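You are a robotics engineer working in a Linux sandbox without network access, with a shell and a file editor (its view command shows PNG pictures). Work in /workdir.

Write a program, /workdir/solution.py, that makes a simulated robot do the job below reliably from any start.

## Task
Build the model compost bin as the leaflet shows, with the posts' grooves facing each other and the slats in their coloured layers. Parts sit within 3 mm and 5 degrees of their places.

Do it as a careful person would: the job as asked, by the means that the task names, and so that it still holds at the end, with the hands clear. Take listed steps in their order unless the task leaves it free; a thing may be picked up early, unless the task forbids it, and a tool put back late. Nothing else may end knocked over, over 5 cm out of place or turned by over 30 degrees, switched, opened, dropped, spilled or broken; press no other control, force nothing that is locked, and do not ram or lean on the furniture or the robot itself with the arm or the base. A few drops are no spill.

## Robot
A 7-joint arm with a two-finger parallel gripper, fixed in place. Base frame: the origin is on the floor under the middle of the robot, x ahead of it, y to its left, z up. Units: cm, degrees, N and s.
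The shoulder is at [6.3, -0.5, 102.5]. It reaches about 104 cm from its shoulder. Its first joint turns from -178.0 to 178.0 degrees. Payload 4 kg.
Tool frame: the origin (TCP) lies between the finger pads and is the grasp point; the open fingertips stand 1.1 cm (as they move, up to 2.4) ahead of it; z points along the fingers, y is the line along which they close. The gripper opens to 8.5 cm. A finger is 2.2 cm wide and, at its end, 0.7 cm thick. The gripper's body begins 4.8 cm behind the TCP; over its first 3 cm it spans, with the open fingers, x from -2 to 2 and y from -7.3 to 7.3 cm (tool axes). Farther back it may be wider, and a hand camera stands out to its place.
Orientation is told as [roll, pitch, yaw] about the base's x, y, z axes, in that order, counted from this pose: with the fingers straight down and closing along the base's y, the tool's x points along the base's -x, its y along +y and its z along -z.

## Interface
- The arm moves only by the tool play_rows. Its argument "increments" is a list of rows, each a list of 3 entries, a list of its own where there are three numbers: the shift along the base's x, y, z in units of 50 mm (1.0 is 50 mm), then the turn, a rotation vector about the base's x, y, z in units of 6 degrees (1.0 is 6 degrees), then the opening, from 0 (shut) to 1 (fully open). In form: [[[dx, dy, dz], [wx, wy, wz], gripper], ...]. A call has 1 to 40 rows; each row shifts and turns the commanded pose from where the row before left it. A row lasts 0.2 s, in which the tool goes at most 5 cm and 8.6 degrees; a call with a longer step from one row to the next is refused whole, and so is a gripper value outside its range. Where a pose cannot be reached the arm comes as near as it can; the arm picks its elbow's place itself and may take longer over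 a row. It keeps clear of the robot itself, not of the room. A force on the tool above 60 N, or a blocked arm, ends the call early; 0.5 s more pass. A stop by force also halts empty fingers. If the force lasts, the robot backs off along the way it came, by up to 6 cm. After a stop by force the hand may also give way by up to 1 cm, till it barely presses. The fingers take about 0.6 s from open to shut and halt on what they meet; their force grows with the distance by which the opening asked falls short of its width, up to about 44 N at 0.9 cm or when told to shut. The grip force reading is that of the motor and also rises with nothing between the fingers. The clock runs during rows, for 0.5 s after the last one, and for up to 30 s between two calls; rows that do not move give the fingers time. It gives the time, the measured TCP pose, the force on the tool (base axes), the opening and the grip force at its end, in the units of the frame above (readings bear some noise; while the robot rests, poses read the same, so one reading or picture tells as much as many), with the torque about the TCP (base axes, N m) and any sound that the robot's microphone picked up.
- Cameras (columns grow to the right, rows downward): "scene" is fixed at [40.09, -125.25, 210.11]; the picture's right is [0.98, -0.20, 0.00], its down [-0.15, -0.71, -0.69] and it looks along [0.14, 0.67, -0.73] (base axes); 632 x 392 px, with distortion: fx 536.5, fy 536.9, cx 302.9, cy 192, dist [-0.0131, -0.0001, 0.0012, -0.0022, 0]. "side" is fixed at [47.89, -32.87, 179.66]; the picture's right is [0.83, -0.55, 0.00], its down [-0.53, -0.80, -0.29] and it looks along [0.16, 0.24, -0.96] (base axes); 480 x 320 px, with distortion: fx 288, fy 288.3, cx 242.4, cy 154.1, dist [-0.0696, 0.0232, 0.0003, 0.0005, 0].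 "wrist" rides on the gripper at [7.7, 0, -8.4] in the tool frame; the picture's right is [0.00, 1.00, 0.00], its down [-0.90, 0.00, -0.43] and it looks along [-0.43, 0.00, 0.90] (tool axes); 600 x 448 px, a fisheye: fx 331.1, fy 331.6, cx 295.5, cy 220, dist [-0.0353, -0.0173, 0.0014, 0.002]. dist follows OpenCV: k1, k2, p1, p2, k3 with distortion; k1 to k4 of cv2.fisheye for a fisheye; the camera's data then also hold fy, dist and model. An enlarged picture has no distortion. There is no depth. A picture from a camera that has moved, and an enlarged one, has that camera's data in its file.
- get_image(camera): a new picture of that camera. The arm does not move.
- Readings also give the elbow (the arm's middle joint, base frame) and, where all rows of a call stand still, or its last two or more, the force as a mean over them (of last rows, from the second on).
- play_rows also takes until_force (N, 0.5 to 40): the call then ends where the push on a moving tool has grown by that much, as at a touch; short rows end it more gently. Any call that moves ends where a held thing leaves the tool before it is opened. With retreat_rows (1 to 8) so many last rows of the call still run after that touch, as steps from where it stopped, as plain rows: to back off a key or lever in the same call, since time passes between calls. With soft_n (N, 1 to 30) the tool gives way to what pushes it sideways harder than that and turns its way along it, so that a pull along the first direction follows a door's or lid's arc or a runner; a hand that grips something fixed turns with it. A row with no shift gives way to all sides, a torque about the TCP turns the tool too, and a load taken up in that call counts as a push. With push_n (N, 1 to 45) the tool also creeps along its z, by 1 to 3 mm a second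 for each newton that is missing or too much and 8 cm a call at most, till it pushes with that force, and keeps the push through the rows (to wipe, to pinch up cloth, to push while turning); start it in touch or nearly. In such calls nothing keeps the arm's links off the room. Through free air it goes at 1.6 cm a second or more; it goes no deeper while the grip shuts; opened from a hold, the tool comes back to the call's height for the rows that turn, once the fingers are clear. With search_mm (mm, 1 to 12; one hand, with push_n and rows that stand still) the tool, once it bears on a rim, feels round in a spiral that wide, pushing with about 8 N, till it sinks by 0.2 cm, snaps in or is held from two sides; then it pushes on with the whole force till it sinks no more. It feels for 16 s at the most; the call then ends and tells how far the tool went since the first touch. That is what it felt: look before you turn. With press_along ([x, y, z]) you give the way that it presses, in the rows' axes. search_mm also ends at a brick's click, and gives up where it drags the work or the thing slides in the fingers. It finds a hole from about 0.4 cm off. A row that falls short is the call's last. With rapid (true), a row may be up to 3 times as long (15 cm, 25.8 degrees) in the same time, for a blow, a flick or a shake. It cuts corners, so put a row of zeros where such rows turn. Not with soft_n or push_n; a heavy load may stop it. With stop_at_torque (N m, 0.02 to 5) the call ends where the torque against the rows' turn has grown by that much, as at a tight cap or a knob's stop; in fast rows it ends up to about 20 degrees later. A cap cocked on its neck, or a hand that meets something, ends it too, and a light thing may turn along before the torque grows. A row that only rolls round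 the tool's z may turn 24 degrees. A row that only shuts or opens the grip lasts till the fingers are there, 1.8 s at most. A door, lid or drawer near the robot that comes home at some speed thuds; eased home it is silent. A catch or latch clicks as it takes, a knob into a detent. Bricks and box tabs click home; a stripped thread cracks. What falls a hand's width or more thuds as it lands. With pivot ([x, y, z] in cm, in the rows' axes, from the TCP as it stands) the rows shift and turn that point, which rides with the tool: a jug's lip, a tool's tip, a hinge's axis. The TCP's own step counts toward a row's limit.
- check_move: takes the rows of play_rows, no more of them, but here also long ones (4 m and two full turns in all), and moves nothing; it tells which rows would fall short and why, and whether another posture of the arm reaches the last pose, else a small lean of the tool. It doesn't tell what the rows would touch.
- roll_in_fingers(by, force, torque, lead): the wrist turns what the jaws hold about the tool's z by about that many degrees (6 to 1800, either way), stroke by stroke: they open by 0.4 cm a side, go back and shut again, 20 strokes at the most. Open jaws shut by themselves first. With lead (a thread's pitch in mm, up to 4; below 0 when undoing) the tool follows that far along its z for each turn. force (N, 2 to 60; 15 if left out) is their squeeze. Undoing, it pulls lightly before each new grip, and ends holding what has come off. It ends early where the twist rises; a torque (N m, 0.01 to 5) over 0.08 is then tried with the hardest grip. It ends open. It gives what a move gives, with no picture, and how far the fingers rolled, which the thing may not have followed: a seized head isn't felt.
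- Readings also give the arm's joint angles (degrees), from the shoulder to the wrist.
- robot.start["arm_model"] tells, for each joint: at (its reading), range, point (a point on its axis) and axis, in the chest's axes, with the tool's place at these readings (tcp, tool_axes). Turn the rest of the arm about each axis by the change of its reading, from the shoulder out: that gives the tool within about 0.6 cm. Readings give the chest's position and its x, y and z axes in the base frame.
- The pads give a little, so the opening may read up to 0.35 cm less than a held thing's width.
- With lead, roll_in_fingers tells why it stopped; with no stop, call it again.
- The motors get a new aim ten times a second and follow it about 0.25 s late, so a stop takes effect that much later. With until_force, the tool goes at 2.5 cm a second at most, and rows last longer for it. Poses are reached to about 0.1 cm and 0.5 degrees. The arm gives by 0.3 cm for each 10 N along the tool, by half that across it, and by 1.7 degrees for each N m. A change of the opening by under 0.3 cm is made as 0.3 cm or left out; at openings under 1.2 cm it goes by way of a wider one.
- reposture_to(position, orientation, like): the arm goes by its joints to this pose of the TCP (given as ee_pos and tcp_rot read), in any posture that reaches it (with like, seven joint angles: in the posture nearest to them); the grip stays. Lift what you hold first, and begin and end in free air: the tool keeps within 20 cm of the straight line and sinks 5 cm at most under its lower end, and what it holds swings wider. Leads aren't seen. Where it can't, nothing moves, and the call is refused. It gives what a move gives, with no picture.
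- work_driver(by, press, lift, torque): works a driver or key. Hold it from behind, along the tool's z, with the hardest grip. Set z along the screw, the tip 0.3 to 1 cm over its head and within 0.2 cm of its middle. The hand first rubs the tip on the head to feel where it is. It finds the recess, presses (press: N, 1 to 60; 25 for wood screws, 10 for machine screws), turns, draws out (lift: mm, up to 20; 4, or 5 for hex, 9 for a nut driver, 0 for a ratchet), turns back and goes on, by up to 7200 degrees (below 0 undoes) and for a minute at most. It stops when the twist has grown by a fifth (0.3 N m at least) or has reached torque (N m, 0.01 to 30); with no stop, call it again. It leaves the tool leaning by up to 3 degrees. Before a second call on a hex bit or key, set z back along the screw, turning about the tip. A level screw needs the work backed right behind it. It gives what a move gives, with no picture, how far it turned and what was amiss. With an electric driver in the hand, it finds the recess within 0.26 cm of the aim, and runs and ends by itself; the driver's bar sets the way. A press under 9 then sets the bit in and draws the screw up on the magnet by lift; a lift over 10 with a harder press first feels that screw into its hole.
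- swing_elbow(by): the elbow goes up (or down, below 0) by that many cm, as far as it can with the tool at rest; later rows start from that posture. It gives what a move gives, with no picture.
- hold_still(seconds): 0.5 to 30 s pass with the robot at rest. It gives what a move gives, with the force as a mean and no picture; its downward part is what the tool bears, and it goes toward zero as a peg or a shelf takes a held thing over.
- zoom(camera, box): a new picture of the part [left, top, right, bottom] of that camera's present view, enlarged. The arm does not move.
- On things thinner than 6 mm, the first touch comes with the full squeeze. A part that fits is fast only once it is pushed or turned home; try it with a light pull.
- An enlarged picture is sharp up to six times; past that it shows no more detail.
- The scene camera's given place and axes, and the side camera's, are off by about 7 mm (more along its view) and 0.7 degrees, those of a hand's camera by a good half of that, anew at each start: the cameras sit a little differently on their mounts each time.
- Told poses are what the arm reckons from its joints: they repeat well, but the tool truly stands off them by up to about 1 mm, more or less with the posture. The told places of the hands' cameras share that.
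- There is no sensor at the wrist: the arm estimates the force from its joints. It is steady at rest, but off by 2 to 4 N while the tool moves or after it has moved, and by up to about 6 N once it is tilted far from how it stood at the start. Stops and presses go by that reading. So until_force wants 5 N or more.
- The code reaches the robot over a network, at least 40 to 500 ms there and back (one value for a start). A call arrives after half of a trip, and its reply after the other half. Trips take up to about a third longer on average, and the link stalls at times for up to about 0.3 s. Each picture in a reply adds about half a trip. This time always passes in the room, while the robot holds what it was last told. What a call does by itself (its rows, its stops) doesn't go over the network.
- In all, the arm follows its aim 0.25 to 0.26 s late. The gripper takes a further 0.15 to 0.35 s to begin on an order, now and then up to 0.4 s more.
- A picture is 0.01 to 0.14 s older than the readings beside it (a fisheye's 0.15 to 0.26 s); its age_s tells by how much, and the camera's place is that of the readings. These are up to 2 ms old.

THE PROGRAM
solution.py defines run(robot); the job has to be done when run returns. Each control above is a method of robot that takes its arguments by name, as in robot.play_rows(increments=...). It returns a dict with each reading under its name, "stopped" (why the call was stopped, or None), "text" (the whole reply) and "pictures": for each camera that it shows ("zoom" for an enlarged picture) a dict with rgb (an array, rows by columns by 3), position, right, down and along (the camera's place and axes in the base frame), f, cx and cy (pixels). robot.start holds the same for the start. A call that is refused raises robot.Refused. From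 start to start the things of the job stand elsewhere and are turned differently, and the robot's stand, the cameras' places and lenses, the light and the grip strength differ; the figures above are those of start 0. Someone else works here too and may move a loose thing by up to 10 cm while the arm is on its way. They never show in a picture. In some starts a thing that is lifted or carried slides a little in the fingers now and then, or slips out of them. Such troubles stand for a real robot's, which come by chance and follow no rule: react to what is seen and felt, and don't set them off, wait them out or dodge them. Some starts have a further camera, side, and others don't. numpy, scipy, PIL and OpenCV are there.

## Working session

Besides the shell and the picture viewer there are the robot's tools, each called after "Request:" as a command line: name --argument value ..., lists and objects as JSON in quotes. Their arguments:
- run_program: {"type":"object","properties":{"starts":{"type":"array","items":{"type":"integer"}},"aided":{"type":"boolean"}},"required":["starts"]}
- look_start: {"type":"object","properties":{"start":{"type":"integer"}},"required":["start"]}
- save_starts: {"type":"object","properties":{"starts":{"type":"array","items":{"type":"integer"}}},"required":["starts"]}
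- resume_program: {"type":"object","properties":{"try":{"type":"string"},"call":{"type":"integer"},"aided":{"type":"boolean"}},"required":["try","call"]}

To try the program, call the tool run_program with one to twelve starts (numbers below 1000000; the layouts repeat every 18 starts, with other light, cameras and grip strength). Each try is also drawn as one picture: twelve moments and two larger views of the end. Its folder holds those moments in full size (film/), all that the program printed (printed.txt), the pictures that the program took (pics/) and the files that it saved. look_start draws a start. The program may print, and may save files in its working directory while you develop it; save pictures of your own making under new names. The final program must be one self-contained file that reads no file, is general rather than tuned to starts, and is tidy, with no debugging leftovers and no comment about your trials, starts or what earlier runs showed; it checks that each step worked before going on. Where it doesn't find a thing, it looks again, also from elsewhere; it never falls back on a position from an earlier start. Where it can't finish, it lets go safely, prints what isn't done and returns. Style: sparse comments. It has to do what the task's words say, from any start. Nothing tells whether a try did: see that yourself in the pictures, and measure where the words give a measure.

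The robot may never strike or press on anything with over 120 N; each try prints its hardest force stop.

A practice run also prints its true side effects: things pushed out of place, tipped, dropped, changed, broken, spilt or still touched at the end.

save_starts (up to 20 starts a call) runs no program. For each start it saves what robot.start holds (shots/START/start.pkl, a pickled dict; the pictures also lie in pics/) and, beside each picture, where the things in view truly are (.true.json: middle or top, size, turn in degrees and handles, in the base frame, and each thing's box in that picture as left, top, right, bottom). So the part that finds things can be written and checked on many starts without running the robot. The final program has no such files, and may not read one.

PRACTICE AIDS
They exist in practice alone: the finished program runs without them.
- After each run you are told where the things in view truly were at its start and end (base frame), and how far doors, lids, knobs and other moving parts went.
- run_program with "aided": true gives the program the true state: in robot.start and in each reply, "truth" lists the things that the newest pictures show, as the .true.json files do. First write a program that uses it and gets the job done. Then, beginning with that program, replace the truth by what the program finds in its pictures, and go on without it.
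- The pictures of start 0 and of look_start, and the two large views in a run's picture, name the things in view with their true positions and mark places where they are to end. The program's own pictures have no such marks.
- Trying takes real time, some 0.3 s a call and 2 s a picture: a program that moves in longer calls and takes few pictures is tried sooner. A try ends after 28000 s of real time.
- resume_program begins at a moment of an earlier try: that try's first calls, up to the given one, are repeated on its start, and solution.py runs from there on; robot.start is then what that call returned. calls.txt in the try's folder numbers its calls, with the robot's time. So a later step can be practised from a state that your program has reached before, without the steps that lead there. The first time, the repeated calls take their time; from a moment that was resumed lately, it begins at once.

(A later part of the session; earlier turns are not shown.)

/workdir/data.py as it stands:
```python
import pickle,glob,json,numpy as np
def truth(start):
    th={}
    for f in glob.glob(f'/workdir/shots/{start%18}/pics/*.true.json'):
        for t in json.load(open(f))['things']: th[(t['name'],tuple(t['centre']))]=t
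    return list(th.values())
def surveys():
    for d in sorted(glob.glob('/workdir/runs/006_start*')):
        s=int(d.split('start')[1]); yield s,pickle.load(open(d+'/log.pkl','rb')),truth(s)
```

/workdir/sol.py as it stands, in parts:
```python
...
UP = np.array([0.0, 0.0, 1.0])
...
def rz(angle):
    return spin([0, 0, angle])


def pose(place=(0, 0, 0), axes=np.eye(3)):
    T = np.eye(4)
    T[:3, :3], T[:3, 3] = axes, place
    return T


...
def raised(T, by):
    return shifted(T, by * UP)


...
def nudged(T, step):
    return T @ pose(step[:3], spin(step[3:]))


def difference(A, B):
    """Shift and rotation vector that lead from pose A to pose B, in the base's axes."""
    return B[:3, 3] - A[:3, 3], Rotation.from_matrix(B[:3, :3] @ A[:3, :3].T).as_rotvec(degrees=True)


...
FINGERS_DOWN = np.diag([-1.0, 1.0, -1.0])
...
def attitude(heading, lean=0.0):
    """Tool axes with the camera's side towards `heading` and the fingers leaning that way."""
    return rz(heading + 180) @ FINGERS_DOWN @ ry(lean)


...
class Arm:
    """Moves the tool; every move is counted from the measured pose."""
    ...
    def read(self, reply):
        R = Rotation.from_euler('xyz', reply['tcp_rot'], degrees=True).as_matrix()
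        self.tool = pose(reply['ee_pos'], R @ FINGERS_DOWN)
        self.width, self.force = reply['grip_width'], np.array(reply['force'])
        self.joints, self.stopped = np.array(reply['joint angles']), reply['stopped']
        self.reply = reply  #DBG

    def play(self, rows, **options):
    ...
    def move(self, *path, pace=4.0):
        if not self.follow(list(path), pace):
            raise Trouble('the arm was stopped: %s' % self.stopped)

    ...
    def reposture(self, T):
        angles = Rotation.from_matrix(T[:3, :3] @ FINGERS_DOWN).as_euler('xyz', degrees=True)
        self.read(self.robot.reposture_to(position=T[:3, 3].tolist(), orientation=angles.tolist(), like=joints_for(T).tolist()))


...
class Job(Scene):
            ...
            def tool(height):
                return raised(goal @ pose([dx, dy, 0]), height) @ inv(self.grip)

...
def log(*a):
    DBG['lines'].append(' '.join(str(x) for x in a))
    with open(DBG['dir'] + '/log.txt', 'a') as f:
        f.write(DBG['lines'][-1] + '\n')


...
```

```bash
cd /workdir/runs/007_start0 && ls | head -40 | tr '\n' ' '; grep -v "^  (" log.txt | cut -c1-170; grep "^  (" log.txt | cut -c1-70 | head -40
```

```text
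calls.txt dbg.pkl f001.jpg f002.jpg f003.jpg f004.jpg f005.jpg f006.jpg f007.jpg f008.jpg f009.jpg f010.jpg f011.jpg f012.jpg f013.jpg f014.jpg f015.jpg f016.jpg f017.jpg film film.png log.txt pics printed.txt solution.py    elbow [-39.1  21.2  30.   74.3 -20.5  77.4  47.4]
   elbow [-37.3  42.1 -26.9  63.6   2.5  75.6  81.9]
   elbow [ -6.3  30.8  22.4  78.4 -15.1  65.8  21.5]
   elbow [ 17.7  40.2  24.   64.8  -0.3  75.7 -83.1]
calibration 7 (array([-0.55, -0.22,  0.45, -0.37,  0.49,  0.27]), array([64.12, -9.41, 76.25]), np.float64(86.55125900410978), 0.008763065336914516)
steel [(array([53.2, -2. ]), 0.33), (array([ 59.2, -20.4]), 0.31), (array([52.8, -7.8]), 0.3), (array([ 52.4, -16.8]), 0.3)]
   elbow [-33.7  34.8 -44.1  93.5  26.5  62.7  44.8]
   elbow [ 21.2  29.3  30.9  94.9 -16.8  60.6 -52.7]
  [001] thermometer share 0.45 shot 15 [54.57 -1.15 75.37] 178.3 moved [-1.02  1.94 -2.71 -0.48 -6.71  0.5 ]
   elbow [-37.3  42.1 -26.1  72.1  18.4  69.7  54.9]
   elbow [ -1.7  41.3  31.3  73.6 -21.1  70.9 -52.6]
  [002] thermometer share 0.26 shot 18 [ 60.76 -21.3   78.14] 88.3 moved [ 0.08 -0.02  0.14 -0.65  0.27 -0.71]
   elbow [-35.3  32.3 -35.   92.9  20.6  61.5  50.1]
   elbow [ 13.6  29.5  30.   94.4 -16.4  60.8 -53. ]
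  [003] thermometer share 0.44 shot 20 [54.29 -6.3  76.39] 176.2 moved [-0.01 -0.11  0.45  0.39  5.82  0.4 ]
   elbow [-40.6  33.1 -27.5  89.1  16.6  62.1  54.4]
   elbow [  2.9  31.7  31.   91.2 -17.8  61.8 -51.9]
  [004] thermometer share 0.35 shot 22 [ 53.74 -15.22  74.83] 143.3 moved [ 0.15 -0.09 -1.05  0.04 -1.62  8.46]
  [005] survey ['base', 'brown slat', 'brown slat', 'brown slat', 'green slat', 'green slat', 'green slat', 'green slat', 'holder', 'lid', 'post', 'post', 'post', 'post',
== ('post', 0) post [ 52.47 -39.49  74.4 ] cost 0.0 lean 0 t 200.9
   elbow [-55.6  55.6 -34.   50.8  27.7  80.2 115.6]
  [006] refit post share 0.98 shot 23 [ 52.39 -39.57  74.37] 177.1 moved [-0.08 -0.08 -0.03 -0.05 -0.14  1.14]
  at grasp [ 0.01  0.01  0.04 -0.21 -0.06 -0.05]
  closed 2.4 43.7 [ 0.3 -1.6  1.7] [ 0.01  0.01  0.06 -0.21 -0.06 -0.05]
   elbow [-14.   59.3  12.9  37.  -11.2  84.3  18.6]
  [007] refit socket share 1.00 shot 24 [ 70.68 -16.86  76.29] 86.6 moved [-0.01 -0.04  0.06  0.04  0.12  0.  ]
  [008] grip post share 0.95 shot 25 [ 70.47 -20.21  78.81] 86.4 moved [ 0.   -0.02 -0.07  0.38 -0.18  0.04]
    h 2.10 [-0.02 -0.03  0.04 -0.01  0.18  0.31] [0. 0. 0.]
    h 1.85 [ 0.07  0.02 -0.02 -0.14 -0.31 -0.29] [0. 0. 0.]
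    h 1.62 [-0.01  0.04  0.02 -0.01  0.18 -0.19] [0. 0. 0.]
    h 1.40 [-0.02  0.01 -0.02 -0.01  0.18  0.31] [1.2 0.  1.3]
    h 1.15 [-0.05  0.02 -0.01 -0.13 -0.11 -0.19] [0.6 0.3 0.6]
    h 0.80 [-0.01  0.    0.04 -0.12  0.09 -0.19] [-0.9  0.5  0.1]
    h 0.25 [-0.01 -0.05  0.02  0.28 -0.04  0.21] [-1.9  0.9  2.7]
    h 0.00 [-0.    0.04  0.07 -0.22  0.09  0.21] [-2.2  0.6  3.7]
    h -0.25 [-0.01 -0.03  0.34  0.18  0.07 -0.19] [-2.9  1.1  7.5]
  [009] refit post share 1.00 shot 26 [ 70.68 -16.79  74.78] 86.5 moved [-0.    0.07 -0.01  0.13  0.04 -0.07]
  placed [-0.01  0.02  0.04  0.13  0.04 -0.06]
== ('post', 1) post [ 52.15 -46.26  74.4 ] cost 0.0 lean 0 t 256.0
   elbow [ -36.2   62.4   29.5   31.1  -26.1   90.  -132.6]
  [010] refit post share 1.00 shot 27 [ 52.08 -46.32  74.4 ] -3.0 moved [-0.07 -0.06  0.    0.1  -0.06  0.47]
  at grasp [ 0.   -0.05  0.04 -0.07  0.03 -0.17]
  closed 2.4 43.6 [-0.4 -1.1  2.1] [ 0.   -0.06  0.05 -0.08 -0.07 -0.17]
   elbow [-11.4  56.9 -17.8  44.   15.1  80.8  -4.5]
  [011] refit socket share 1.00 shot 28 [71.51 -2.88 76.29] 176.6 moved [-0.02 -0.05  0.02  0.03  0.04  0.02]
  [012] grip post share 1.00 shot 29 [71.33 -6.31 78.79] 176.8 moved [ 0.09 -0.01 -0.02 -0.08 -0.25 -0.23]
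    h 2.10 [-0.02  0.07  0.04 -0.09 -0.15 -0.24] [0. 0. 0.]
    h 1.85 [ 0.05 -0.05 -0.03 -0.09 -0.15 -0.34] [0. 0. 0.]
    h 1.62 [-0.05 -0.02  0.06  0.04  0.35  0.16] [0. 0. 0.]
    h 1.40 [ 0.03  0.06 -0.04 -0.09 -0.05  0.16] [-1.8 -1.6  1.2]
    h 1.15 [-0.02 -0.02 -0.05 -0.09 -0.05  0.16] [-3.7 -0.8  1.5]
    h 0.80 [-0.02  0.01  0.02  0.11 -0.06 -0.14] [-0.7 -0.9  0.4]
    h 0.25 [ 0.    0.    0.03  0.23  0.13 -0.14] [-1.4 -1.5  1.3]
    h 0.00 [ 0.01 -0.01  0.1   0.12  0.04 -0.14] [-2.4 -0.4  4.1]
    h -0.25 [-0.05  0.03  0.32 -0.19 -0.14  0.36] [-1.9 -0.4  7.7]
  [013] refit post share 1.00 shot 30 [71.52 -2.86 74.82] 176.9 moved [ 0.01  0.03  0.02  0.08 -0.03  0.37]
  placed [-0.01 -0.02  0.05  0.08 -0.03  0.39]
== ('post', 3) post [ 53.36 -26.34  74.42] cost 0.0 lean 0 t 314.9
  [014] refit post share 0.37 shot 31 [ 53.3  -26.33  74.41] -34.0 moved [-0.05  0.01 -0.01  0.05  0.13  0.4 ]
  [015] refit post share 0.49 shot 31 [ 53.08 -25.82  74.43] -99.1 moved [ -0.27   0.52   0.01   0.03  -0.08 -64.72]
  [016] refit post share 0.48 shot 32 [ 53.12 -25.71  74.42] 143.4 moved [ -0.24   0.63  -0.01   0.16  -0.16 177.75]
  [017] refit post share 0.39 shot 32 [ 52.98 -25.68  74.4 ] -19.6 moved [-0.38  0.66 -0.02  0.19  0.11 14.84]
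  (refit rack share 0.84) [64.66 19.01 75.34] 0.1
  (refit tray share 0.60) [ 64.13 -37.75  75.36] -2.9
  (refit lid share 0.87) [ 69.33 -43.22  75.54] 87.1
  (refit post share 0.63) [ 52.15 -46.26  74.4 ] -3.5
  (refit post share 0.80) [ 52.84 -32.66  74.42] -92.3
  (refit post share 0.48) [ 53.36 -26.34  74.42] -34.4
  (refit post share 0.69) [ 52.47 -39.49  74.4 ] 176.0
  (refit post share 0.29) [ 73.28 -27.38  74.4 ] 5.9
  (refit post share 0.45) [ 52.98 -24.69  74.39] -149.0
  (refit post share 0.28) [ 68.   -42.13  74.4 ] -127.1
  (refit holder share 0.93) [ 73.45 -26.89  75.39] -0.0
  (refit brown slat share 0.32) [58.64 11.1  74.37] 90.3
  (refit brown slat share 0.64) [78.58 11.23 74.39] 90.2
  (refit brown slat share 0.49) [53.55 11.21 74.36] 90.1
  (refit brown slat share 0.42) [73.56 11.27 74.39] 89.9
  (refit brown slat share 0.34) [55.53 11.89 74.4 ] 60.1
  (refit green slat share 0.47) [68.54 26.89 74.39] 89.6
  (refit green slat share 0.55) [68.48 11.26 74.39] 90.1
  (refit green slat share 0.66) [63.52 26.86 74.38] 89.8
  (refit green slat share 0.79) [58.53 26.87 74.41] 90.0
  (refit green slat share 0.27) [60.7  25.98 74.4 ] 60.7
  (refit yellow slat share 0.81) [53.52 26.84 74.4 ] 90.1
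  (refit yellow slat share 0.84) [73.53 26.78 74.39] 90.2
  (refit yellow slat share 0.90) [78.54 26.87 74.39] 89.9
  (refit yellow slat share 0.77) [63.57 11.16 74.39] 90.1
  (refit yellow slat share 0.37) [76.03 26.42 74.41] 60.3
  (refit yellow slat share 0.32) [77.38 18.87 74.4 ] 76.6
```

```bash
cd /workdir && cat > exp1.py <<'EOF'

def run(robot):
    arm=Arm(robot); T=pose([58,-10,92],attitude(86.3,10)); arm.move(raised(arm.tool,8)); arm.reposture(T); arm.move(T)
    def series(name,steps):
        T0=arm.tool.copy(); c=np.zeros(6); log(name, arm.reply['ee_pos'],arm.reply['tcp_rot'])
        for st in steps:
            st=np.array(st,float); c+=st
            arm.play([(st[:3],st[3:])]+[(np.zeros(3),np.zeros(3))]*2)
            log('  cmd',c,'err',np.r_[difference(T0,arm.tool)]-c,arm.reply['ee_pos'],arm.reply['tcp_rot'],arm.joints)
    series('x',[[0.02,0,0,0,0,0]]*12)
    series('yaw',[[0,0,0,0,0,0.1]]*12)
    series('x+z',[[0.02,0,-0.23,0,0,0]]*12)
    series('yaw+z',[[0,0,-0.23,0,0,0.1]]*12)
    series('pitch+z',[[0,0,0.23,0,0.1,0]]*10)
    arm.move(pose([58,-10,96],attitude(-60,10))); log(arm.joints,arm.reply['time_s']); T=arm.tool
    arm.read(robot.swing_elbow(by=30)); log(arm.joints,arm.reply['time_s'],np.r_[difference(T,arm.tool)],arm.reply['text'])
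EOF
cat sol.py exp1.py > solution.py
```

```text
(no output)
```

Request:
run_program --starts '[0]' --aided true

```text
start 0: the program ran to its end; ended at 83 s after 63 calls; force stops 0; side effects: none; picture: runs/008_start0/film.png
truly, at the start (base frame, cm): compost bin base middle [64.1, -9.5, 75.1], turned -94.0 degrees; brown slat middle [73.5, 11.0, 76.0], turned -90.0 degrees; brown slat middle [78.5, 11.0, 76.0], turned -90.0 degrees; brown slat middle [53.5, 11.0, 76.0], turned -90.0 degrees; brown slat middle [58.5, 11.0, 76.0], turned -90.0 degrees; green slat middle [58.5, 26.7, 76.0], turned -90.0 degrees; green slat middle [63.5, 26.7, 76.0], turned -90.0 degrees; green slat middle [68.5, 26.7, 76.0], turned -90.0 degrees; green slat middle [68.5, 11.0, 76.0], turned -90.0 degrees; yellow slat middle [53.5, 26.7, 76.0], turned -90.0 degrees; yellow slat middle [78.5, 26.7, 76.0], turned -90.0 degrees; yellow slat middle [63.5, 11.0, 76.0], turned -90.0 degrees; yellow slat middle [73.5, 26.7, 76.0], turned -90.0 degrees; grooved post middle [53.0, -26.0, 79.9], turned -3.0 degrees; grooved post middle [52.7, -32.8, 79.9], turned -93.0 degrees; grooved post middle [52.3, -39.6, 79.9], turned 177.0 degrees
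truly, at the end (base frame, cm): compost bin base middle [64.1, -9.5, 75.1], turned -94.0 degrees; brown slat middle [73.5, 11.0, 76.0], turned -90.0 degrees; brown slat middle [78.5, 11.0, 76.0], turned -90.0 degrees; brown slat middle [53.5, 11.0, 76.0], turned -90.0 degrees; brown slat middle [58.5, 11.0, 76.0], turned -90.0 degrees; green slat middle [58.5, 26.7, 76.0], turned -90.0 degrees; green slat middle [63.5, 26.7, 76.0], turned -90.0 degrees; green slat middle [68.5, 26.7, 76.0], turned -90.0 degrees; green slat middle [68.5, 11.0, 76.0], turned -90.0 degrees; yellow slat middle [53.5, 26.7, 76.0], turned -90.0 degrees; yellow slat middle [78.5, 26.7, 76.0], turned -90.0 degrees; yellow slat middle [63.5, 11.0, 76.0], turned -90.0 degrees; yellow slat middle [73.5, 26.7, 76.0], turned -90.0 degrees; grooved post middle [53.0, -26.0, 79.9], turned -3.0 degrees; grooved post middle [52.7, -32.8, 79.9], turned -93.0 degrees; grooved post middle [52.3, -39.6, 79.9], turned 177.0 degrees
```

```bash
cd /workdir && cat runs/008_start0/log.txt | sed 's/  */ /g; s/cmd \[[^]]*\] //' | cut -c1-400
```

```text
x [57.96, -9.95, 92.09] [-0.1, 9.7, -93.9]
 err [-0.02 0. -0.01 0. 0. 0. ] [57.96, -9.95, 92.08] [-0.1, 9.7, -93.9] [-16.6 37.2 -0.2 78.1 -10.1 67.2 106.6]
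 err [ 0.07 0. -0.03 0. 0. 0. ] [58.07, -9.95, 92.06] [-0.1, 9.7, -93.9] [-16.6 37.3 -0.2 77.9 -10.1 67.3 106.6]
 err [ 0.05 0. -0.02 0. 0. 0. ] [58.07, -9.95, 92.07] [-0.1, 9.7, -93.9] [-16.6 37.3 -0.2 77.9 -10.1 67.3 106.6]
 err [ 0.03 0. -0.02 0. 0. 0. ] [58.07, -9.95, 92.07] [-0.1, 9.7, -93.9] [-16.6 37.3 -0.2 77.9 -10.1 67.3 106.6]
 err [ 0.01 0. -0.02 0. 0. 0. ] [58.07, -9.95, 92.07] [-0.1, 9.7, -93.9] [-16.6 37.3 -0.2 77.9 -10.1 67.3 106.6]
 err [-0.01 0. -0.02 0. 0. 0. ] [58.07, -9.95, 92.07] [-0.1, 9.7, -93.9] [-16.6 37.3 -0.2 77.9 -10.1 67.3 106.6]
 err [ 0.09 -0.04 -0.03 0. 0. 0. ] [58.19, -9.99, 92.06] [-0.1, 9.7, -93.9] [-16.6 37.4 -0.2 77.6 -10. 67.4 106.5]
 err [ 0.07 -0.04 -0.02 0. 0. 0. ] [58.19, -9.99, 92.07] [-0.1, 9.7, -93.9] [-16.6 37.4 -0.2 77.6 -10. 67.4 106.5]
 err [ 0.05 -0.04 -0.02 0. 0. 0. ] [58.19, -9.99, 92.07] [-0.1, 9.7, -93.9] [-16.6 37.4 -0.2 77.6 -10. 67.4 106.5]
 err [ 0.03 -0.04 -0.02 0. 0. 0. ] [58.19, -9.99, 92.07] [-0.1, 9.7, -93.9] [-16.6 37.4 -0.2 77.6 -10. 67.4 106.5]
 err [ 0.01 -0.04 -0.02 0. 0. 0. ] [58.19, -9.99, 92.07] [-0.1, 9.7, -93.9] [-16.6 37.4 -0.2 77.6 -10. 67.4 106.5]
 err [ 0.07 -0.06 -0.03 0. 0. 0. ] [58.27, -10.01, 92.06] [-0.1, 9.7, -93.9] [-16.6 37.6 -0.2 77.4 -10. 67.6 106.5]
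yaw [58.27, -10.01, 92.06] [-0.1, 9.7, -93.9]
 err [ 0.01 0. 0.01 0. 0. -0.1 ] [58.28, -10.01, 92.07] [-0.1, 9.7, -93.9] [-16.6 37.6 -0.2 77.4 -10. 67.6 106.5]
 err [ 0.01 0. 0.01 0. 0. -0.2 ] [58.28, -10.01, 92.07] [-0.1, 9.7, -93.9] [-16.6 37.6 -0.2 77.4 -10. 67.6 106.5]
 err [ 0.01 0. 0.01 0. 0. -0.3 ] [58.28, -10.01, 92.07] [-0.1, 9.7, -93.9] [-16.6 37.6 -0.2 77.4 -10. 67.6 106.5]
 err [ 0.01 0. 0.01 0. 0. -0.4 ] [58.28, -10.01, 92.07] [-0.1, 9.7, -93.9] [-16.6 37.6 -0.2 77.4 -10. 67.6 106.5]
 err [ 0.01 0. 0. -0. 0. 0. ] [58.28, -10.01, 92.06] [-0.1, 9.7, -93.4] [-16.6 37.6 -0.4 77.3 -9.9 67.7 106.9]
 err [ 0.01 0. 0.01 -0. 0. -0.1 ] [58.28, -10.01, 92.07] [-0.1, 9.7, -93.4] [-16.6 37.6 -0.4 77.3 -9.9 67.7 106.9]
 err [ 0.01 0. 0.01 -0. 0. -0.2 ] [58.28, -10.01, 92.07] [-0.1, 9.7, -93.4] [-16.6 37.6 -0.4 77.3 -9.9 67.7 106.9]
 err [ 0.01 0. 0.01 -0. 0. -0.3 ] [58.28, -10.01, 92.07] [-0.1, 9.7, -93.4] [-16.6 37.6 -0.4 77.3 -9.9 67.7 106.9]
 err [ 0.01 0. 0.01 -0. 0. -0.4 ] [58.28, -10.01, 92.07] [-0.1, 9.7, -93.4] [-16.6 37.6 -0.4 77.3 -9.9 67.7 106.9]
 err [ 0.01 0. 0. 0. -0. 0. ] [58.28, -10.01, 92.06] [-0.1, 9.7, -92.9] [-16.7 37.7 -0.5 77.2 -9.8 67.8 107.3]
 err [ 0.01 -0.01 0.01 0. -0. -0.1 ] [58.28, -10.02, 92.07] [-0.1, 9.7, -92.9] [-16.7 37.7 -0.5 77.2 -9.8 67.8 107.3]
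 err [ 0.01 0. 0.01 0. -0. -0.2 ] [58.28, -10.01, 92.07] [-0.1, 9.7, -92.9] [-16.7 37.7 -0.5 77.2 -9.8 67.8 107.3]
x+z [58.28, -10.01, 92.07] [-0.1, 9.7, -92.9]
 err [-0.02 -0.01 -0.01 0. 0. 0. ] [58.28, -10.02, 91.83] [-0.1, 9.7, -92.9] [-16.7 37.8 -0.5 77.4 -9.8 67.5 107.4]
 err [-0.03 -0.01 0.01 0. 0. 0. ] [58.29, -10.02, 91.62] [-0.1, 9.7, -92.9] [-16.7 38. -0.5 77.6 -9.8 67.1 107.4]
 err [-0.03 -0.02 0. 0. 0. 0. ] [58.31, -10.03, 91.38] [-0.1, 9.7, -92.9] [-16.7 38.1 -0.6 77.7 -9.8 66.8 107.5]
 err [-0.01 0.06 -0.02 0. 0. 0. ] [58.35, -9.95, 91.13] [-0.1, 9.7, -92.9] [-16.7 38.3 -0.6 77.9 -9.8 66.5 107.4]
 err [ 0. 0.05 -0.03 0. 0. 0. ] [58.38, -9.96, 90.89] [-0.1, 9.7, -92.9] [-16.7 38.5 -0.6 78. -9.8 66.1 107.5]
 err [-0.05 0.05 -0.01 0. 0. 0. ] [58.35, -9.96, 90.68] [-0.1, 9.7, -92.9] [-16.7 38.6 -0.6 78.2 -9.9 65.9 107.5]
 err [-0.04 0.05 -0.01 0. 0. 0. ] [58.38, -9.96, 90.45] [-0.1, 9.7, -92.9] [-16.7 38.8 -0.7 78.3 -9.9 65.6 107.6]
 err [-0.04 0.03 0.03 0. 0. 0. ] [58.4, -9.98, 90.26] [-0.1, 9.7, -92.9] [-16.7 39. -0.7 78.4 -9.9 65.3 107.6]
 err [-0.04 0.03 0. 0. 0. 0. ] [58.42, -9.98, 90.0] [-0.1, 9.7, -92.9] [-16.8 39.1 -0.7 78.6 -9.9 65. 107.7]
 err [-0.02 0.02 0. 0. 0. 0. ] [58.46, -9.99, 89.77] [-0.1, 9.7, -92.9] [-16.8 39.3 -0.7 78.7 -9.9 64.7 107.7]
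 err [-0.05 0. 0.01 0. 0. 0. ] [58.45, -10.01, 89.55] [-0.1, 9.7, -92.9] [-16.8 39.5 -0.8 78.8 -9.9 64.4 107.7]
 err [-0.06 -0.02 0.02 0. 0. 0. ] [58.46, -10.03, 89.33] [-0.1, 9.7, -92.9] [-16.8 39.7 -0.8 79. -9.9 64.1 107.8]
yaw+z [58.46, -10.03, 89.33] [-0.1, 9.7, -92.9]
 err [ 0.03 0. -0.02 0. 0. -0.1 ] [58.49, -10.03, 89.08] [-0.1, 9.7, -92.9] [-16.8 39.8 -0.8 79.1 -9.9 63.7 107.9]
 err [ 0.02 -0.01 0.01 0. 0. -0.2 ] [58.48, -10.04, 88.88] [-0.1, 9.7, -92.9] [-16.9 40. -0.9 79.3 -9.9 63.4 107.9]
 err [ 0.04 0. -0.1 0. -0. 0.2 ] [58.5, -10.03, 88.54] [-0.1, 9.7, -92.4] [-16.9 40.2 -1. 79.4 -9.8 63.1 108.4]
 err [ 0.01 0. -0.05 0. -0. 0.1 ] [58.47, -10.03, 88.36] [-0.1, 9.7, -92.4] [-16.9 40.4 -1. 79.6 -9.8 62.8 108.4]
 err [ 0.02 0. -0.05 0. -0. 0. ] [58.48, -10.03, 88.13] [-0.1, 9.7, -92.4] [-17. 40.5 -1.1 79.7 -9.8 62.5 108.4]
 err [ 0.02 0. 0.01 0. -0. -0.1 ] [58.48, -10.03, 87.96] [-0.1, 9.7, -92.4] [-17. 40.7 -1.1 79.8 -9.8 62.3 108.5]
 err [ 0.03 0. -0.13 0. -0. -0.2 ] [58.49, -10.03, 87.59] [-0.1, 9.7, -92.4] [-17. 40.9 -1.1 80.1 -9.8 61.8 108.6]
 err [ 0.02 0.01 -0.1 -0. -0. 0.2 ] [58.48, -10.02, 87.39] [-0.1, 9.7, -91.9] [-17.1 41.1 -1.3 80.1 -9.7 61.6 109. ]
 err [ 0.03 0. -0.05 -0. -0. 0.1 ] [58.49, -10.03, 87.21] [-0.1, 9.7, -91.9] [-17.1 41.3 -1.3 80.2 -9.7 61.4 109. ]
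 err [ 0.02 0. -0.03 -0. -0. -0. ] [58.48, -10.03, 87.0] [-0.1, 9.7, -91.9] [-17.1 41.4 -1.3 80.4 -9.7 61.1 109.1]
 err [ 0.03 0. -0. -0. -0. -0.1 ] [58.49, -10.03, 86.8] [-0.1, 9.7, -91.9] [-17.1 41.6 -1.3 80.5 -9.7 60.8 109.1]
 err [ 0.02 0. -0.06 -0. -0. -0.2 ] [58.48, -10.03, 86.51] [-0.1, 9.7, -91.9] [-17.1 41.8 -1.4 80.7 -9.7 60.4 109.2]
pitch+z [58.48, -10.03, 86.51] [-0.1, 9.7, -91.9]
 err [-0.01 0.01 -0.02 0. -0.1 0. ] [58.47, -10.02, 86.72] [-0.1, 9.7, -91.9] [-17.1 41.6 -1.4 80.6 -9.7 60.7 109.1]
 err [-0.02 0.01 -0.02 0. -0.2 0. ] [58.46, -10.02, 86.95] [-0.1, 9.7, -91.9] [-17.1 41.4 -1.4 80.5 -9.6 60.9 109. ]
 err [-0.04 0.01 -0. 0. -0.3 0. ] [58.44, -10.02, 87.2] [-0.1, 9.7, -91.9] [-17.1 41.2 -1.4 80.3 -9.6 61.3 109. ]
 err [ 0.04 0. 0.04 0. -0.3 0.42] [58.52, -10.03, 87.47] [-0.2, 9.7, -91.5] [-17.2 41.2 -1.5 79.8 -9.5 62. 109.2]
 err [ 0.03 0.01 0.01 0. -0.4 0.42] [58.51, -10.02, 87.67] [-0.2, 9.7, -91.5] [-17.2 41.1 -1.5 79.7 -9.4 62.2 109.2]
 err [ 0.02 0.03 -0. 0.12 -0.01 0.5 ] [58.5, -10.0, 87.89] [-0.7, 9.8, -91.5] [-17.1 41.2 -1.5 78.9 -9.3 63.3 109. ]
 err [ 0. 0.02 0.01 0.11 -0.21 0.48] [58.48, -10.01, 88.13] [-0.6, 9.8, -91.5] [-17.1 41. -1.5 78.8 -9.3 63.6 108.9]
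 err [-0.02 0.04 -0. 0.11 -0.31 0.48] [58.46, -9.99, 88.35] [-0.6, 9.8, -91.5] [-17.1 40.8 -1.5 78.7 -9.3 63.9 108.8]
 err [ 0.02 0.03 0.02 0.11 -0.41 0.48] [58.5, -10.0, 88.6] [-0.6, 9.8, -91.5] [-17.1 40.7 -1.5 78.5 -9.3 64.2 108.8]
 err [ 0.02 0.04 -0. 0.11 -0.51 0.48] [58.5, -9.99, 88.81] [-0.6, 9.8, -91.5] [-17.1 40.5 -1.5 78.3 -9.2 64.5 108.7]
[ 20.5 33.9 44.4 85.5 -18.5 61.9 -35.6] 81.5
[ 8.7 30.4 24.1 84.9 -5.3 60. -46.3] 83.1 [-0.03 -0.02 -0.01 0.13 0.18 0.08] time_s: 83.1
ee_pos: [58.06, -9.98, 95.98]
tcp_rot: [-0.3, 10.1, 119.7]
force: [1.0, 0.3, 0.5]
wrist_torque: [0.06, 0.11, 0.08]
grip_width: 8.52
finger_force: 0.0
joint angles: [8.7, 30.4, 24.1, 84.9, -5.3, 60.0, -46.3]
elbow: [27.38, 2.7, 138.58]
out of reach, approached as far as the arm can: row 1
chest position: [-0.01, 0.01, 102.48]
chest axes: [[1.0, 0.0, 0.0], [0.0, 1.0, 0.0], [0.0, 0.0, 1.0]]
```

```bash
cd /workdir && cat > t_lat.py <<'EOF'
from sol import *
import data,pickle
d=pickle.load(open('runs/007_start0/dbg.pkl','rb'))
sets={'007':[t for _,t,_ in d['shots']]}
sets['006']=[pose(e[2]['ee_pos'],Rotation.from_euler('xyz',e[2]['tcp_rot'],degrees=True).as_matrix()@FINGERS_DOWN) for s,L,tr in data.surveys() for e in L if e[0] in('cal','survey') and 'model' in e[1]]
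for k,S in sets.items():
    R=np.array([T[:3,:3] for T in S]); P=np.array([T[:3,3] for T in S])
    def conc(x,q): return np.abs(np.exp(2j*np.pi*x/q).mean(0))
    print(k,len(S))
    for name,M in (('R',R),('RR0',R@FINGERS_DOWN),('R0R',FINGERS_DOWN@R)):
        r=Rotation.from_matrix(M)
        print(' ',name,'rotvec',conc(r.as_rotvec(degrees=True),0.5),*[(e,conc(r.as_euler(e,degrees=True),0.5)) for e in('xyz','XYZ','zxy','zyx')])
    print('  pos',conc(P,0.1))
for s,L,tr in data.surveys():
    if s>21: break
    for e,az in zip(L[:3],(25,-8,-38)):
        T=pose(np.array([6,0,120])+rz(az)@[47,0,0],attitude(az/2,10)); M=pose(e[2]['ee_pos'],Rotation.from_euler('xyz',e[2]['tcp_rot'],degrees=True).as_matrix()@FINGERS_DOWN)
        print(s,np.r_[difference(T,M)])
EOF
python t_lat.py 2>&1 | grep -v Warn
```

```text
007 32
  R rotvec [0.38 0.08 0.36] ('xyz', array([0.04, 0.22, 0.32])) ('XYZ', array([0.22, 0.22, 0.27])) ('zxy', array([0.24, 0.25, 0.16])) ('zyx', array([0.27, 0.22, 0.22]))
  RR0 rotvec [0.25 0.08 0.2 ] ('xyz', array([0.04, 0.22, 0.32])) ('XYZ', array([0.22, 0.22, 0.27])) ('zxy', array([0.24, 0.25, 0.16])) ('zyx', array([0.27, 0.22, 0.22]))
  R0R rotvec [0.25 0.08 0.2 ] ('xyz', array([0.04, 0.22, 0.32])) ('XYZ', array([0.22, 0.22, 0.27])) ('zxy', array([0.24, 0.25, 0.16])) ('zyx', array([0.27, 0.22, 0.22]))
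  pos [0.03 0.15 0.13]
006 108
  R rotvec [0.09 0.05 0.06] ('xyz', array([0.25, 0.22, 0.15])) ('XYZ', array([0.14, 0.08, 0.07])) ('zxy', array([0.09, 0.19, 0.04])) ('zyx', array([0.07, 0.08, 0.14]))
  RR0 rotvec [0.03 0.07 0.16] ('xyz', array([0.25, 0.22, 0.15])) ('XYZ', array([0.14, 0.08, 0.07])) ('zxy', array([0.09, 0.19, 0.04])) ('zyx', array([0.07, 0.08, 0.14]))
  R0R rotvec [0.03 0.07 0.16] ('xyz', array([0.25, 0.22, 0.15])) ('XYZ', array([0.14, 0.08, 0.07])) ('zxy', array([0.09, 0.19, 0.04])) ('zyx', array([0.07, 0.08, 0.14]))
  pos [0.09 0.05 0.12]
19 [-0.01 -0.02 -0.01 -0.    0.   -0.  ]
19 [ 0.02 -0.02 -0.02  0.2   0.09  0.23]
19 [ 0.04  0.02  0.03 -0.06  0.13 -0.22]
20 [ 0.01  0.02  0.01 -0.17 -0.14  0.07]
20 [-0.    0.02  0.02 -0.11 -0.19  0.08]
20 [-0.01  0.01 -0.03 -0.34 -0.09  0.15]
21 [-0.05  0.01 -0.03 -0.07  0.29  0.2 ]
21 [ 0.01 -0.04  0.01 -0.11 -0.09 -0.02]
21 [ 0.01 -0.02  0.    0.19 -0.06  0.03]
```

```bash
cd /workdir && cat > exp1.py <<'EOF'

def run(robot):
    arm=Arm(robot); T=pose([58,-10,95],attitude(86.3,10)); arm.move(raised(arm.tool,8)); arm.reposture(T)
    Z=np.zeros(3)
    def series(name,st,n):
        P=[arm.tool[:3,3]]
        for k in range(n):
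            arm.play([(np.array(st,float),Z)]+[(Z,Z)]*2); P.append(arm.tool[:3,3])
        log(name,st,'\n',np.round(np.diff(P,axis=0).T*100).astype(int))
    series('z',[0,0,-0.15],16); series('z',[0,0,-0.2],14); series('z',[0,0,0.03],16); series('z',[0,0,0.37],10)
    series('x',[0.15,0,0],14); series('y',[0,0.03,0],16); series('x',[-0.03,0,0],16)
    for a,b in ((2.5,2.5),(2.5,2.5),(2.5,2.5),(-3.5,3.5),(-3.5,3.5),(2,2),(2,2)):
        T=arm.tool
        w=[[a,0,0],[0,b,0],[-a,0,0],[0,-b,0]]
        arm.play([(Z,np.array(x,float)) for x in w]+[(Z,Z)]*2)
        log('comm',a,b,np.r_[difference(T,arm.tool)])
EOF
cat sol.py exp1.py > solution.py
```

```text
(no output)
```

Request:
run_program --starts '[0]' --aided true

```text
start 0: the program ran to its end; ended at 141 s after 111 calls; force stops 0; side effects: none; picture: runs/009_start0/film.png
truly, at the start (base frame, cm): compost bin base middle [64.1, -9.5, 75.1], turned -94.0 degrees; brown slat middle [73.5, 11.0, 76.0], turned -90.0 degrees; brown slat middle [78.5, 11.0, 76.0], turned -90.0 degrees; brown slat middle [53.5, 11.0, 76.0], turned -90.0 degrees; brown slat middle [58.5, 11.0, 76.0], turned -90.0 degrees; green slat middle [58.5, 26.7, 76.0], turned -90.0 degrees; green slat middle [63.5, 26.7, 76.0], turned -90.0 degrees; green slat middle [68.5, 26.7, 76.0], turned -90.0 degrees; green slat middle [68.5, 11.0, 76.0], turned -90.0 degrees; yellow slat middle [53.5, 26.7, 76.0], turned -90.0 degrees; yellow slat middle [78.5, 26.7, 76.0], turned -90.0 degrees; yellow slat middle [63.5, 11.0, 76.0], turned -90.0 degrees; yellow slat middle [73.5, 26.7, 76.0], turned -90.0 degrees; grooved post middle [53.0, -26.0, 79.9], turned -3.0 degrees; grooved post middle [52.7, -32.8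, 79.9], turned -93.0 degrees; grooved post middle [52.3, -39.6, 79.9], turned 177.0 degrees
truly, at the end (base frame, cm): compost bin base middle [64.1, -9.5, 75.1], turned -94.0 degrees; brown slat middle [73.5, 11.0, 76.0], turned -90.0 degrees; brown slat middle [78.5, 11.0, 76.0], turned -90.0 degrees; brown slat middle [53.5, 11.0, 76.0], turned -90.0 degrees; brown slat middle [58.5, 11.0, 76.0], turned -90.0 degrees; green slat middle [58.5, 26.7, 76.0], turned -90.0 degrees; green slat middle [63.5, 26.7, 76.0], turned -90.0 degrees; green slat middle [68.5, 26.7, 76.0], turned -90.0 degrees; green slat middle [68.5, 11.0, 76.0], turned -90.0 degrees; yellow slat middle [53.5, 26.7, 76.0], turned -90.0 degrees; yellow slat middle [78.5, 26.7, 76.0], turned -90.0 degrees; yellow slat middle [63.5, 11.0, 76.0], turned -90.0 degrees; yellow slat middle [73.5, 26.7, 76.0], turned -90.0 degrees; grooved post middle [53.0, -26.0, 79.9], turned -3.0 degrees; grooved post middle [52.7, -32.8, 79.9], turned -93.0 degrees; grooved post middle [52.3, -39.6, 79.9], turned 177.0 degrees
```

```bash
cd /workdir && cat runs/009_start0/log.txt
```

```text
z [0, 0, -0.15] 
 [[ -4   2  -1   3  -4   0   5   0  -2   1  -1   0   0  -2   5  -2]
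 [ -2   2  -1   1  -2   1  -3   1   0  -1  -1   2  -2   1   2  -1]
 [-12 -22  -9 -18 -11 -15 -22  -7 -23  -8 -21 -10 -20  -9 -14 -21]]
z [0, 0, -0.2] 
 [[ -2  -2   1   0   0   2   1  -1   2   1  -1   0  -2   0]
 [  1  -1   0   0  -1  -2   2  -1  10   0  -1   1   1  -1]
 [-13 -23 -20 -19 -18 -24 -18 -20 -22 -21 -16 -20 -19 -21]]
z [0, 0, 0.03] 
 [[ 1  0  0  3  0  0  0  0  0  0 -2  0  0  2 -1  0]
 [ 0  0  0  0  0  0 -1  1  0  0  0  0  0 -3  0 -1]
 [ 1  0  0 12 -1  0 11 -1  0  0 12 -1  0 10 -1  1]]
z [0, 0, 0.37] 
 [[ -1  -3  -3  -5  11  -1  -4  -1  -2   1]
 [  5 -10   2   1  -1   0   0  -1   2  -1]
 [ 39  36  38  40  33  41  37  30  42  37]]
x [0.15, 0, 0] 
 [[21 11 14 20 10 20  9 22  8 22 11 15 12 20]
 [ 6 -2 -4  0  3 -2 -3  7 -3 -2  7 -4 -5  9]
 [-2  0  3 -3  0  0  0 -1  1  0  0  3 -3  1]]
y [0, 0.03, 0] 
 [[ 0  0  0  0  0  0  2  0  0 -8  0  0  0  3  0  0]
 [-1  1  0  6  0  0 12  0  0 12  0  0  0 10  0  0]
 [ 1  0  0 -1  0  0  1  0  0  1 -1  0  0  2  0  0]]
x [-0.03, 0, 0] 
 [[  0   0 -11   0   0 -10   0   0   0  -7   0   0 -12   0   0  -5]
 [  0   0   2   0   0  -1   1  -1   1   2  -1   0   6   0   0  -2]
 [  0   0  -2  -1   0   2  -1   0   0   1  -1   0   1  -1   0  -1]]
comm 2.5 2.5 [-0.04 -0.02  0.02 -0.1   0.01 -0.1 ]
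comm 2.5 2.5 [-0.02 -0.04  0.02  0.09 -0.1  -0.12]
comm 2.5 2.5 [ 0.    0.   -0.02 -0.29  0.22 -0.17]
comm -3.5 3.5 [ 0.04  0.08  0.03  0.29 -0.22  0.17]
comm -3.5 3.5 [-0.02 -0.1  -0.03 -0.09  0.1   0.12]
comm 2 2 [ 0.02  0.05  0.02 -0.1   0.01  0.2 ]
comm 2 2 [ 0.   -0.02 -0.03  0.   -0.   -0.1 ]
```

```bash
cd /workdir && cat > exp1.py <<'EOF'

def run(robot):
    arm=Arm(robot); arm.move(raised(arm.tool,8)); Z=np.zeros(3); rng=np.random.default_rng(0)
    for T0 in (pose([58,-10,95],attitude(86.3,10)),pose([70,5,95],attitude(-3,15))):
        arm.reposture(T0)
        for k in range(8):
            T=nudged(T0,np.r_[rng.normal(0,1,3),rng.normal(0,1,3)]); arm.move(T); E=[np.r_[difference(T,arm.tool)]]
            for it in range(4):
                s,t=difference(arm.tool,T); w=T[:3,1]*2.0*(k%2); u=UP*0.4
                arm.play([(s+u,t+w),(-u,-w)]+[(Z,Z)]*2); E.append(np.r_[difference(T,arm.tool)])
            arm.play([(-UP*0.4,Z)]+[(Z,Z)]*2); E.append(np.r_[difference(raised(T,-0.4),arm.tool)])
            E=np.round(np.array(E)*100).astype(int)
            log(k%2,' | '.join('%d,%d,%d %d,%d,%d'%tuple(e) for e in E))
EOF
cat sol.py exp1.py > solution.py
```

```text
(no output)
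```

Request:
run_program --starts '[0]' --aided true

```text
start 0: the program ran to its end; ended at 141 s after 99 calls; force stops 0; side effects: none; picture: runs/010_start0/film.png
truly, at the start (base frame, cm): compost bin base middle [64.1, -9.5, 75.1], turned -94.0 degrees; brown slat middle [73.5, 11.0, 76.0], turned -90.0 degrees; brown slat middle [78.5, 11.0, 76.0], turned -90.0 degrees; brown slat middle [53.5, 11.0, 76.0], turned -90.0 degrees; brown slat middle [58.5, 11.0, 76.0], turned -90.0 degrees; green slat middle [58.5, 26.7, 76.0], turned -90.0 degrees; green slat middle [63.5, 26.7, 76.0], turned -90.0 degrees; green slat middle [68.5, 26.7, 76.0], turned -90.0 degrees; green slat middle [68.5, 11.0, 76.0], turned -90.0 degrees; yellow slat middle [53.5, 26.7, 76.0], turned -90.0 degrees; yellow slat middle [78.5, 26.7, 76.0], turned -90.0 degrees; yellow slat middle [63.5, 11.0, 76.0], turned -90.0 degrees; yellow slat middle [73.5, 26.7, 76.0], turned -90.0 degrees; grooved post middle [53.0, -26.0, 79.9], turned -3.0 degrees; grooved post middle [52.7, -32.8, 79.9], turned -93.0 degrees; grooved post middle [52.3, -39.6, 79.9], turned 177.0 degrees
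truly, at the end (base frame, cm): compost bin base middle [64.1, -9.5, 75.1], turned -94.0 degrees; brown slat middle [73.5, 11.0, 76.0], turned -90.0 degrees; brown slat middle [78.5, 11.0, 76.0], turned -90.0 degrees; brown slat middle [53.5, 11.0, 76.0], turned -90.0 degrees; brown slat middle [58.5, 11.0, 76.0], turned -90.0 degrees; green slat middle [58.5, 26.7, 76.0], turned -90.0 degrees; green slat middle [63.5, 26.7, 76.0], turned -90.0 degrees; green slat middle [68.5, 26.7, 76.0], turned -90.0 degrees; green slat middle [68.5, 11.0, 76.0], turned -90.0 degrees; yellow slat middle [53.5, 26.7, 76.0], turned -90.0 degrees; yellow slat middle [78.5, 26.7, 76.0], turned -90.0 degrees; yellow slat middle [63.5, 11.0, 76.0], turned -90.0 degrees; yellow slat middle [73.5, 26.7, 76.0], turned -90.0 degrees; grooved post middle [53.0, -26.0, 79.9], turned -3.0 degrees; grooved post middle [52.7, -32.8, 79.9], turned -93.0 degrees; grooved post middle [52.3, -39.6, 79.9], turned 177.0 degrees
```

```bash
cd /workdir && cat runs/010_start0/log.txt
```

```text
0 -4,1,1 -16,4,-13 | -4,0,3 -16,4,-13 | 6,1,-4 33,-9,-15 | 0,-4,2 -16,4,37 | 4,6,-3 -16,4,-13 | 4,5,-6 -16,4,-13
1 -4,3,9 11,-15,-17 | 2,-7,3 12,-5,24 | 0,1,-2 12,-5,-26 | 4,2,-3 -17,7,16 | -5,-2,0 24,24,-21 | -6,-3,-2 34,23,-11
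0 1,2,-1 -27,-20,-5 | 1,3,2 -27,-20,-5 | -4,-1,-4 26,27,-7 | 2,-5,6 26,27,-7 | 2,-1,2 -26,-20,45 | 4,0,-4 -26,-20,45
1 -7,10,-2 -24,-11,-37 | 6,-7,9 37,-5,14 | -5,-1,-8 -13,-2,14 | 2,-1,3 8,17,-12 | -5,-2,0 27,6,26 | -3,-4,0 27,6,26
0 2,1,4 -26,-20,-31 | 4,0,-1 -22,30,17 | -1,5,-1 13,-32,-33 | -4,-5,-6 27,16,16 | -2,4,3 -26,-20,19 | 3,6,3 -36,-19,19
1 -6,2,2 28,-12,-36 | 5,-7,0 -18,40,13 | 1,6,-3 7,-21,13 | 4,-3,2 -9,30,1 | -7,3,-5 27,-32,1 | -4,2,-5 27,-32,1
0 -5,-2,6 -30,19,24 | 8,3,-2 19,4,-28 | -2,-4,1 -24,-22,-2 | -1,-1,-1 -8,37,-3 | 1,1,1 36,-27,-2 | 0,0,-4 36,-27,-2
1 -3,3,5 -38,-22,15 | 2,-2,2 16,12,-28 | 0,-1,0 6,13,22 | -1,3,2 -5,5,20 | -1,0,-3 -5,5,-30 | -1,0,-2 -5,5,-30
0 5,6,-8 31,-12,-13 | 0,1,8 -16,1,-16 | 1,-1,-2 -16,1,-16 | -4,-5,2 32,-2,37 | 1,2,-2 -16,1,-16 | 2,3,-3 -16,1,-16
1 -2,-1,-1 -3,-8,1 | -3,8,5 8,22,3 | 6,-4,-2 -12,12,-2 | -1,-5,0 26,-29,-2 | -3,2,5 -12,2,-2 | -3,3,4 -12,2,-2
0 -3,1,-5 -13,3,30 | 6,0,1 -13,3,-20 | 0,-2,-1 35,1,-17 | 1,4,1 -12,13,30 | 1,-8,1 -12,13,-20 | 2,-6,3 -12,13,-20
1 -4,-3,-6 31,-6,19 | 0,5,1 -18,-2,-24 | 2,4,0 2,6,21 | 0,-8,1 2,-4,-29 | 0,7,-1 1,-14,21 | -1,6,0 0,-24,21
0 -1,2,-2 -22,-4,22 | 6,-6,4 39,32,-24 | -4,6,0 -22,-4,22 | -3,-6,0 6,-16,-11 | -3,-4,-2 6,-16,-11 | 2,-2,-2 6,-16,-11
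1 2,8,-4 2,11,-2 | -4,-6,2 2,-9,8 | -2,-2,0 13,31,10 | -1,6,2 -47,-27,15 | 4,-4,4 31,10,-24 | 5,-2,0 31,10,-24
0 -2,1,0 -33,-5,5 | -3,1,-4 16,-9,7 | 5,-4,6 16,-9,7 | 2,4,0 -11,23,-40 | -3,-4,2 -11,23,10 | -4,-3,-1 -11,23,10
1 2,3,-6 34,-7,6 | 0,-2,4 -15,-14,3 | -6,0,8 -4,-4,6 | 1,1,-7 -3,16,6 | 1,0,3 -15,-24,3 | 3,-1,-2 -15,-14,3
```

```bash
cd /workdir && cat > exp1.py <<'EOF'

def run(robot):
    arm=Arm(robot); arm.move(raised(arm.tool,8)); Z=np.zeros(3); rng=np.random.default_rng(0)
    T=pose([58,-10,95],attitude(86.3,10)); arm.reposture(T)
    def err(): return np.round(np.r_[difference(T,arm.tool)]*100).astype(int)
    log(err())
    for name,mk,vals in (('twist',lambda a:(Z,UP*a),[1.0,1.1,1.2,1.3,2,2.2,2.4,3,3.3,3.6,4,6]),
                         ('x',lambda a:(np.array([a,0,0]),Z),[0.2,0.23,0.26,0.4,0.5,0.6,0.8,1.0]),
                         ('xy',lambda a:(np.array([a,a,0])*0.707,Z),[0.2,0.4,0.6,0.8,1.0])):
        for a in vals:
            E=[]
            for k in range(3):
                s,t=mk(a); arm.play([(s,t),(Z,Z),(-s,-t),(Z,Z),(Z,Z)]); E.append(err())
            log(name,a,' | '.join('%d,%d,%d %d,%d,%d'%tuple(e) for e in E))
EOF
cat sol.py exp1.py > solution.py
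```

```text
(no output)
```

Request:
run_program --starts '[0]' --aided true

```text
start 0: the program ran to its end; ended at 126 s after 77 calls; force stops 0; side effects: none; picture: runs/011_start0/film.png
truly, at the start (base frame, cm): compost bin base middle [64.1, -9.5, 75.1], turned -94.0 degrees; brown slat middle [73.5, 11.0, 76.0], turned -90.0 degrees; brown slat middle [78.5, 11.0, 76.0], turned -90.0 degrees; brown slat middle [53.5, 11.0, 76.0], turned -90.0 degrees; brown slat middle [58.5, 11.0, 76.0], turned -90.0 degrees; green slat middle [58.5, 26.7, 76.0], turned -90.0 degrees; green slat middle [63.5, 26.7, 76.0], turned -90.0 degrees; green slat middle [68.5, 26.7, 76.0], turned -90.0 degrees; green slat middle [68.5, 11.0, 76.0], turned -90.0 degrees; yellow slat middle [53.5, 26.7, 76.0], turned -90.0 degrees; yellow slat middle [78.5, 26.7, 76.0], turned -90.0 degrees; yellow slat middle [63.5, 11.0, 76.0], turned -90.0 degrees; yellow slat middle [73.5, 26.7, 76.0], turned -90.0 degrees; grooved post middle [53.0, -26.0, 79.9], turned -3.0 degrees; grooved post middle [52.7, -32.8, 79.9], turned -93.0 degrees; grooved post middle [52.3, -39.6, 79.9], turned 177.0 degrees
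truly, at the end (base frame, cm): compost bin base middle [64.1, -9.5, 75.1], turned -94.0 degrees; brown slat middle [73.5, 11.0, 76.0], turned -90.0 degrees; brown slat middle [78.5, 11.0, 76.0], turned -90.0 degrees; brown slat middle [53.5, 11.0, 76.0], turned -90.0 degrees; brown slat middle [58.5, 11.0, 76.0], turned -90.0 degrees; green slat middle [58.5, 26.7, 76.0], turned -90.0 degrees; green slat middle [63.5, 26.7, 76.0], turned -90.0 degrees; green slat middle [68.5, 26.7, 76.0], turned -90.0 degrees; green slat middle [68.5, 11.0, 76.0], turned -90.0 degrees; yellow slat middle [53.5, 26.7, 76.0], turned -90.0 degrees; yellow slat middle [78.5, 26.7, 76.0], turned -90.0 degrees; yellow slat middle [63.5, 11.0, 76.0], turned -90.0 degrees; yellow slat middle [73.5, 26.7, 76.0], turned -90.0 degrees; grooved post middle [53.0, -26.0, 79.9], turned -3.0 degrees; grooved post middle [52.7, -32.8, 79.9], turned -93.0 degrees; grooved post middle [52.3, -39.6, 79.9], turned 177.0 degrees
```

```bash
cd /workdir && cat runs/011_start0/log.txt
```

```text
[ 1 -4  1 11 19  3]
twist 1.0 0,-4,2 11,9,2 | 0,-4,0 11,19,3 | 1,-4,0 1,20,3
twist 1.1 -1,-5,-1 1,20,3 | -4,3,-1 1,20,3 | -4,2,0 1,20,-7
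twist 1.2 -5,0,1 1,20,-7 | -6,-2,2 1,20,-7 | -3,-5,3 1,20,-7
twist 1.3 -4,-6,-1 1,20,-7 | 0,-2,1 1,20,23 | 0,-3,3 1,20,23
twist 2 -1,-4,4 1,20,23 | 0,-6,1 1,20,-17 | 0,-4,-2 1,10,-18
twist 2.2 0,-1,2 1,10,12 | 0,-1,0 1,10,22 | -2,-5,3 1,10,22
twist 2.4 -3,-5,-1 11,9,2 | -3,-1,-2 11,9,-8 | 2,-2,-2 11,9,-18
twist 3 0,1,-1 21,9,22 | -1,-1,1 21,9,12 | -1,-2,4 20,-1,20
twist 3.3 -1,0,-1 20,-1,30 | -1,1,4 19,-11,18 | -2,0,1 -10,1,-10
twist 3.6 0,1,2 0,0,10 | -1,-1,1 0,0,-10 | -1,-3,3 -11,-9,18
twist 4 -1,-4,2 -11,-9,-2 | -1,1,-2 0,0,10 | 0,2,0 -1,-10,18
twist 6 0,3,-2 -1,-10,18 | -2,0,-3 9,-10,-12 | -1,2,1 -1,-10,8
x 0.2 0,2,2 9,-10,8 | 4,2,-3 9,-10,8 | -1,3,0 9,-10,8
x 0.23 0,3,-2 9,-10,8 | 0,4,-3 9,-10,8 | 1,4,-4 9,-10,8
x 0.26 1,5,4 9,-10,8 | 1,5,3 9,-10,8 | 2,5,2 9,-10,8
x 0.4 3,5,0 9,-10,8 | 1,-5,0 9,-10,8 | 4,-1,0 9,-10,8
x 0.5 -3,0,-1 9,-10,8 | 1,-1,0 9,-10,8 | -1,0,-2 9,-10,8
x 0.6 1,-1,-1 -1,-10,8 | 4,1,-3 -1,-10,8 | 3,1,-3 -1,-10,8
x 0.8 1,1,0 -1,-10,8 | -2,-2,-2 -1,-10,8 | 1,-3,-2 -1,-10,8
x 1.0 0,1,5 -1,-10,8 | 1,2,6 -1,-10,8 | 2,2,6 -1,-10,8
xy 0.2 3,3,4 9,-10,8 | 3,4,4 9,-10,8 | -3,4,1 9,-10,8
xy 0.4 4,2,3 9,-10,8 | 5,3,3 9,-10,8 | 1,0,-3 9,-10,8
xy 0.6 2,2,4 9,-10,8 | 2,4,-2 9,-10,8 | -1,3,-1 9,-10,8
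xy 0.8 -3,2,-2 9,-10,8 | 4,2,-2 9,-10,8 | -1,4,3 9,-10,8
xy 1.0 -2,5,1 9,-10,8 | 0,-4,0 -1,-10,8 | 2,5,0 -1,-10,8
```

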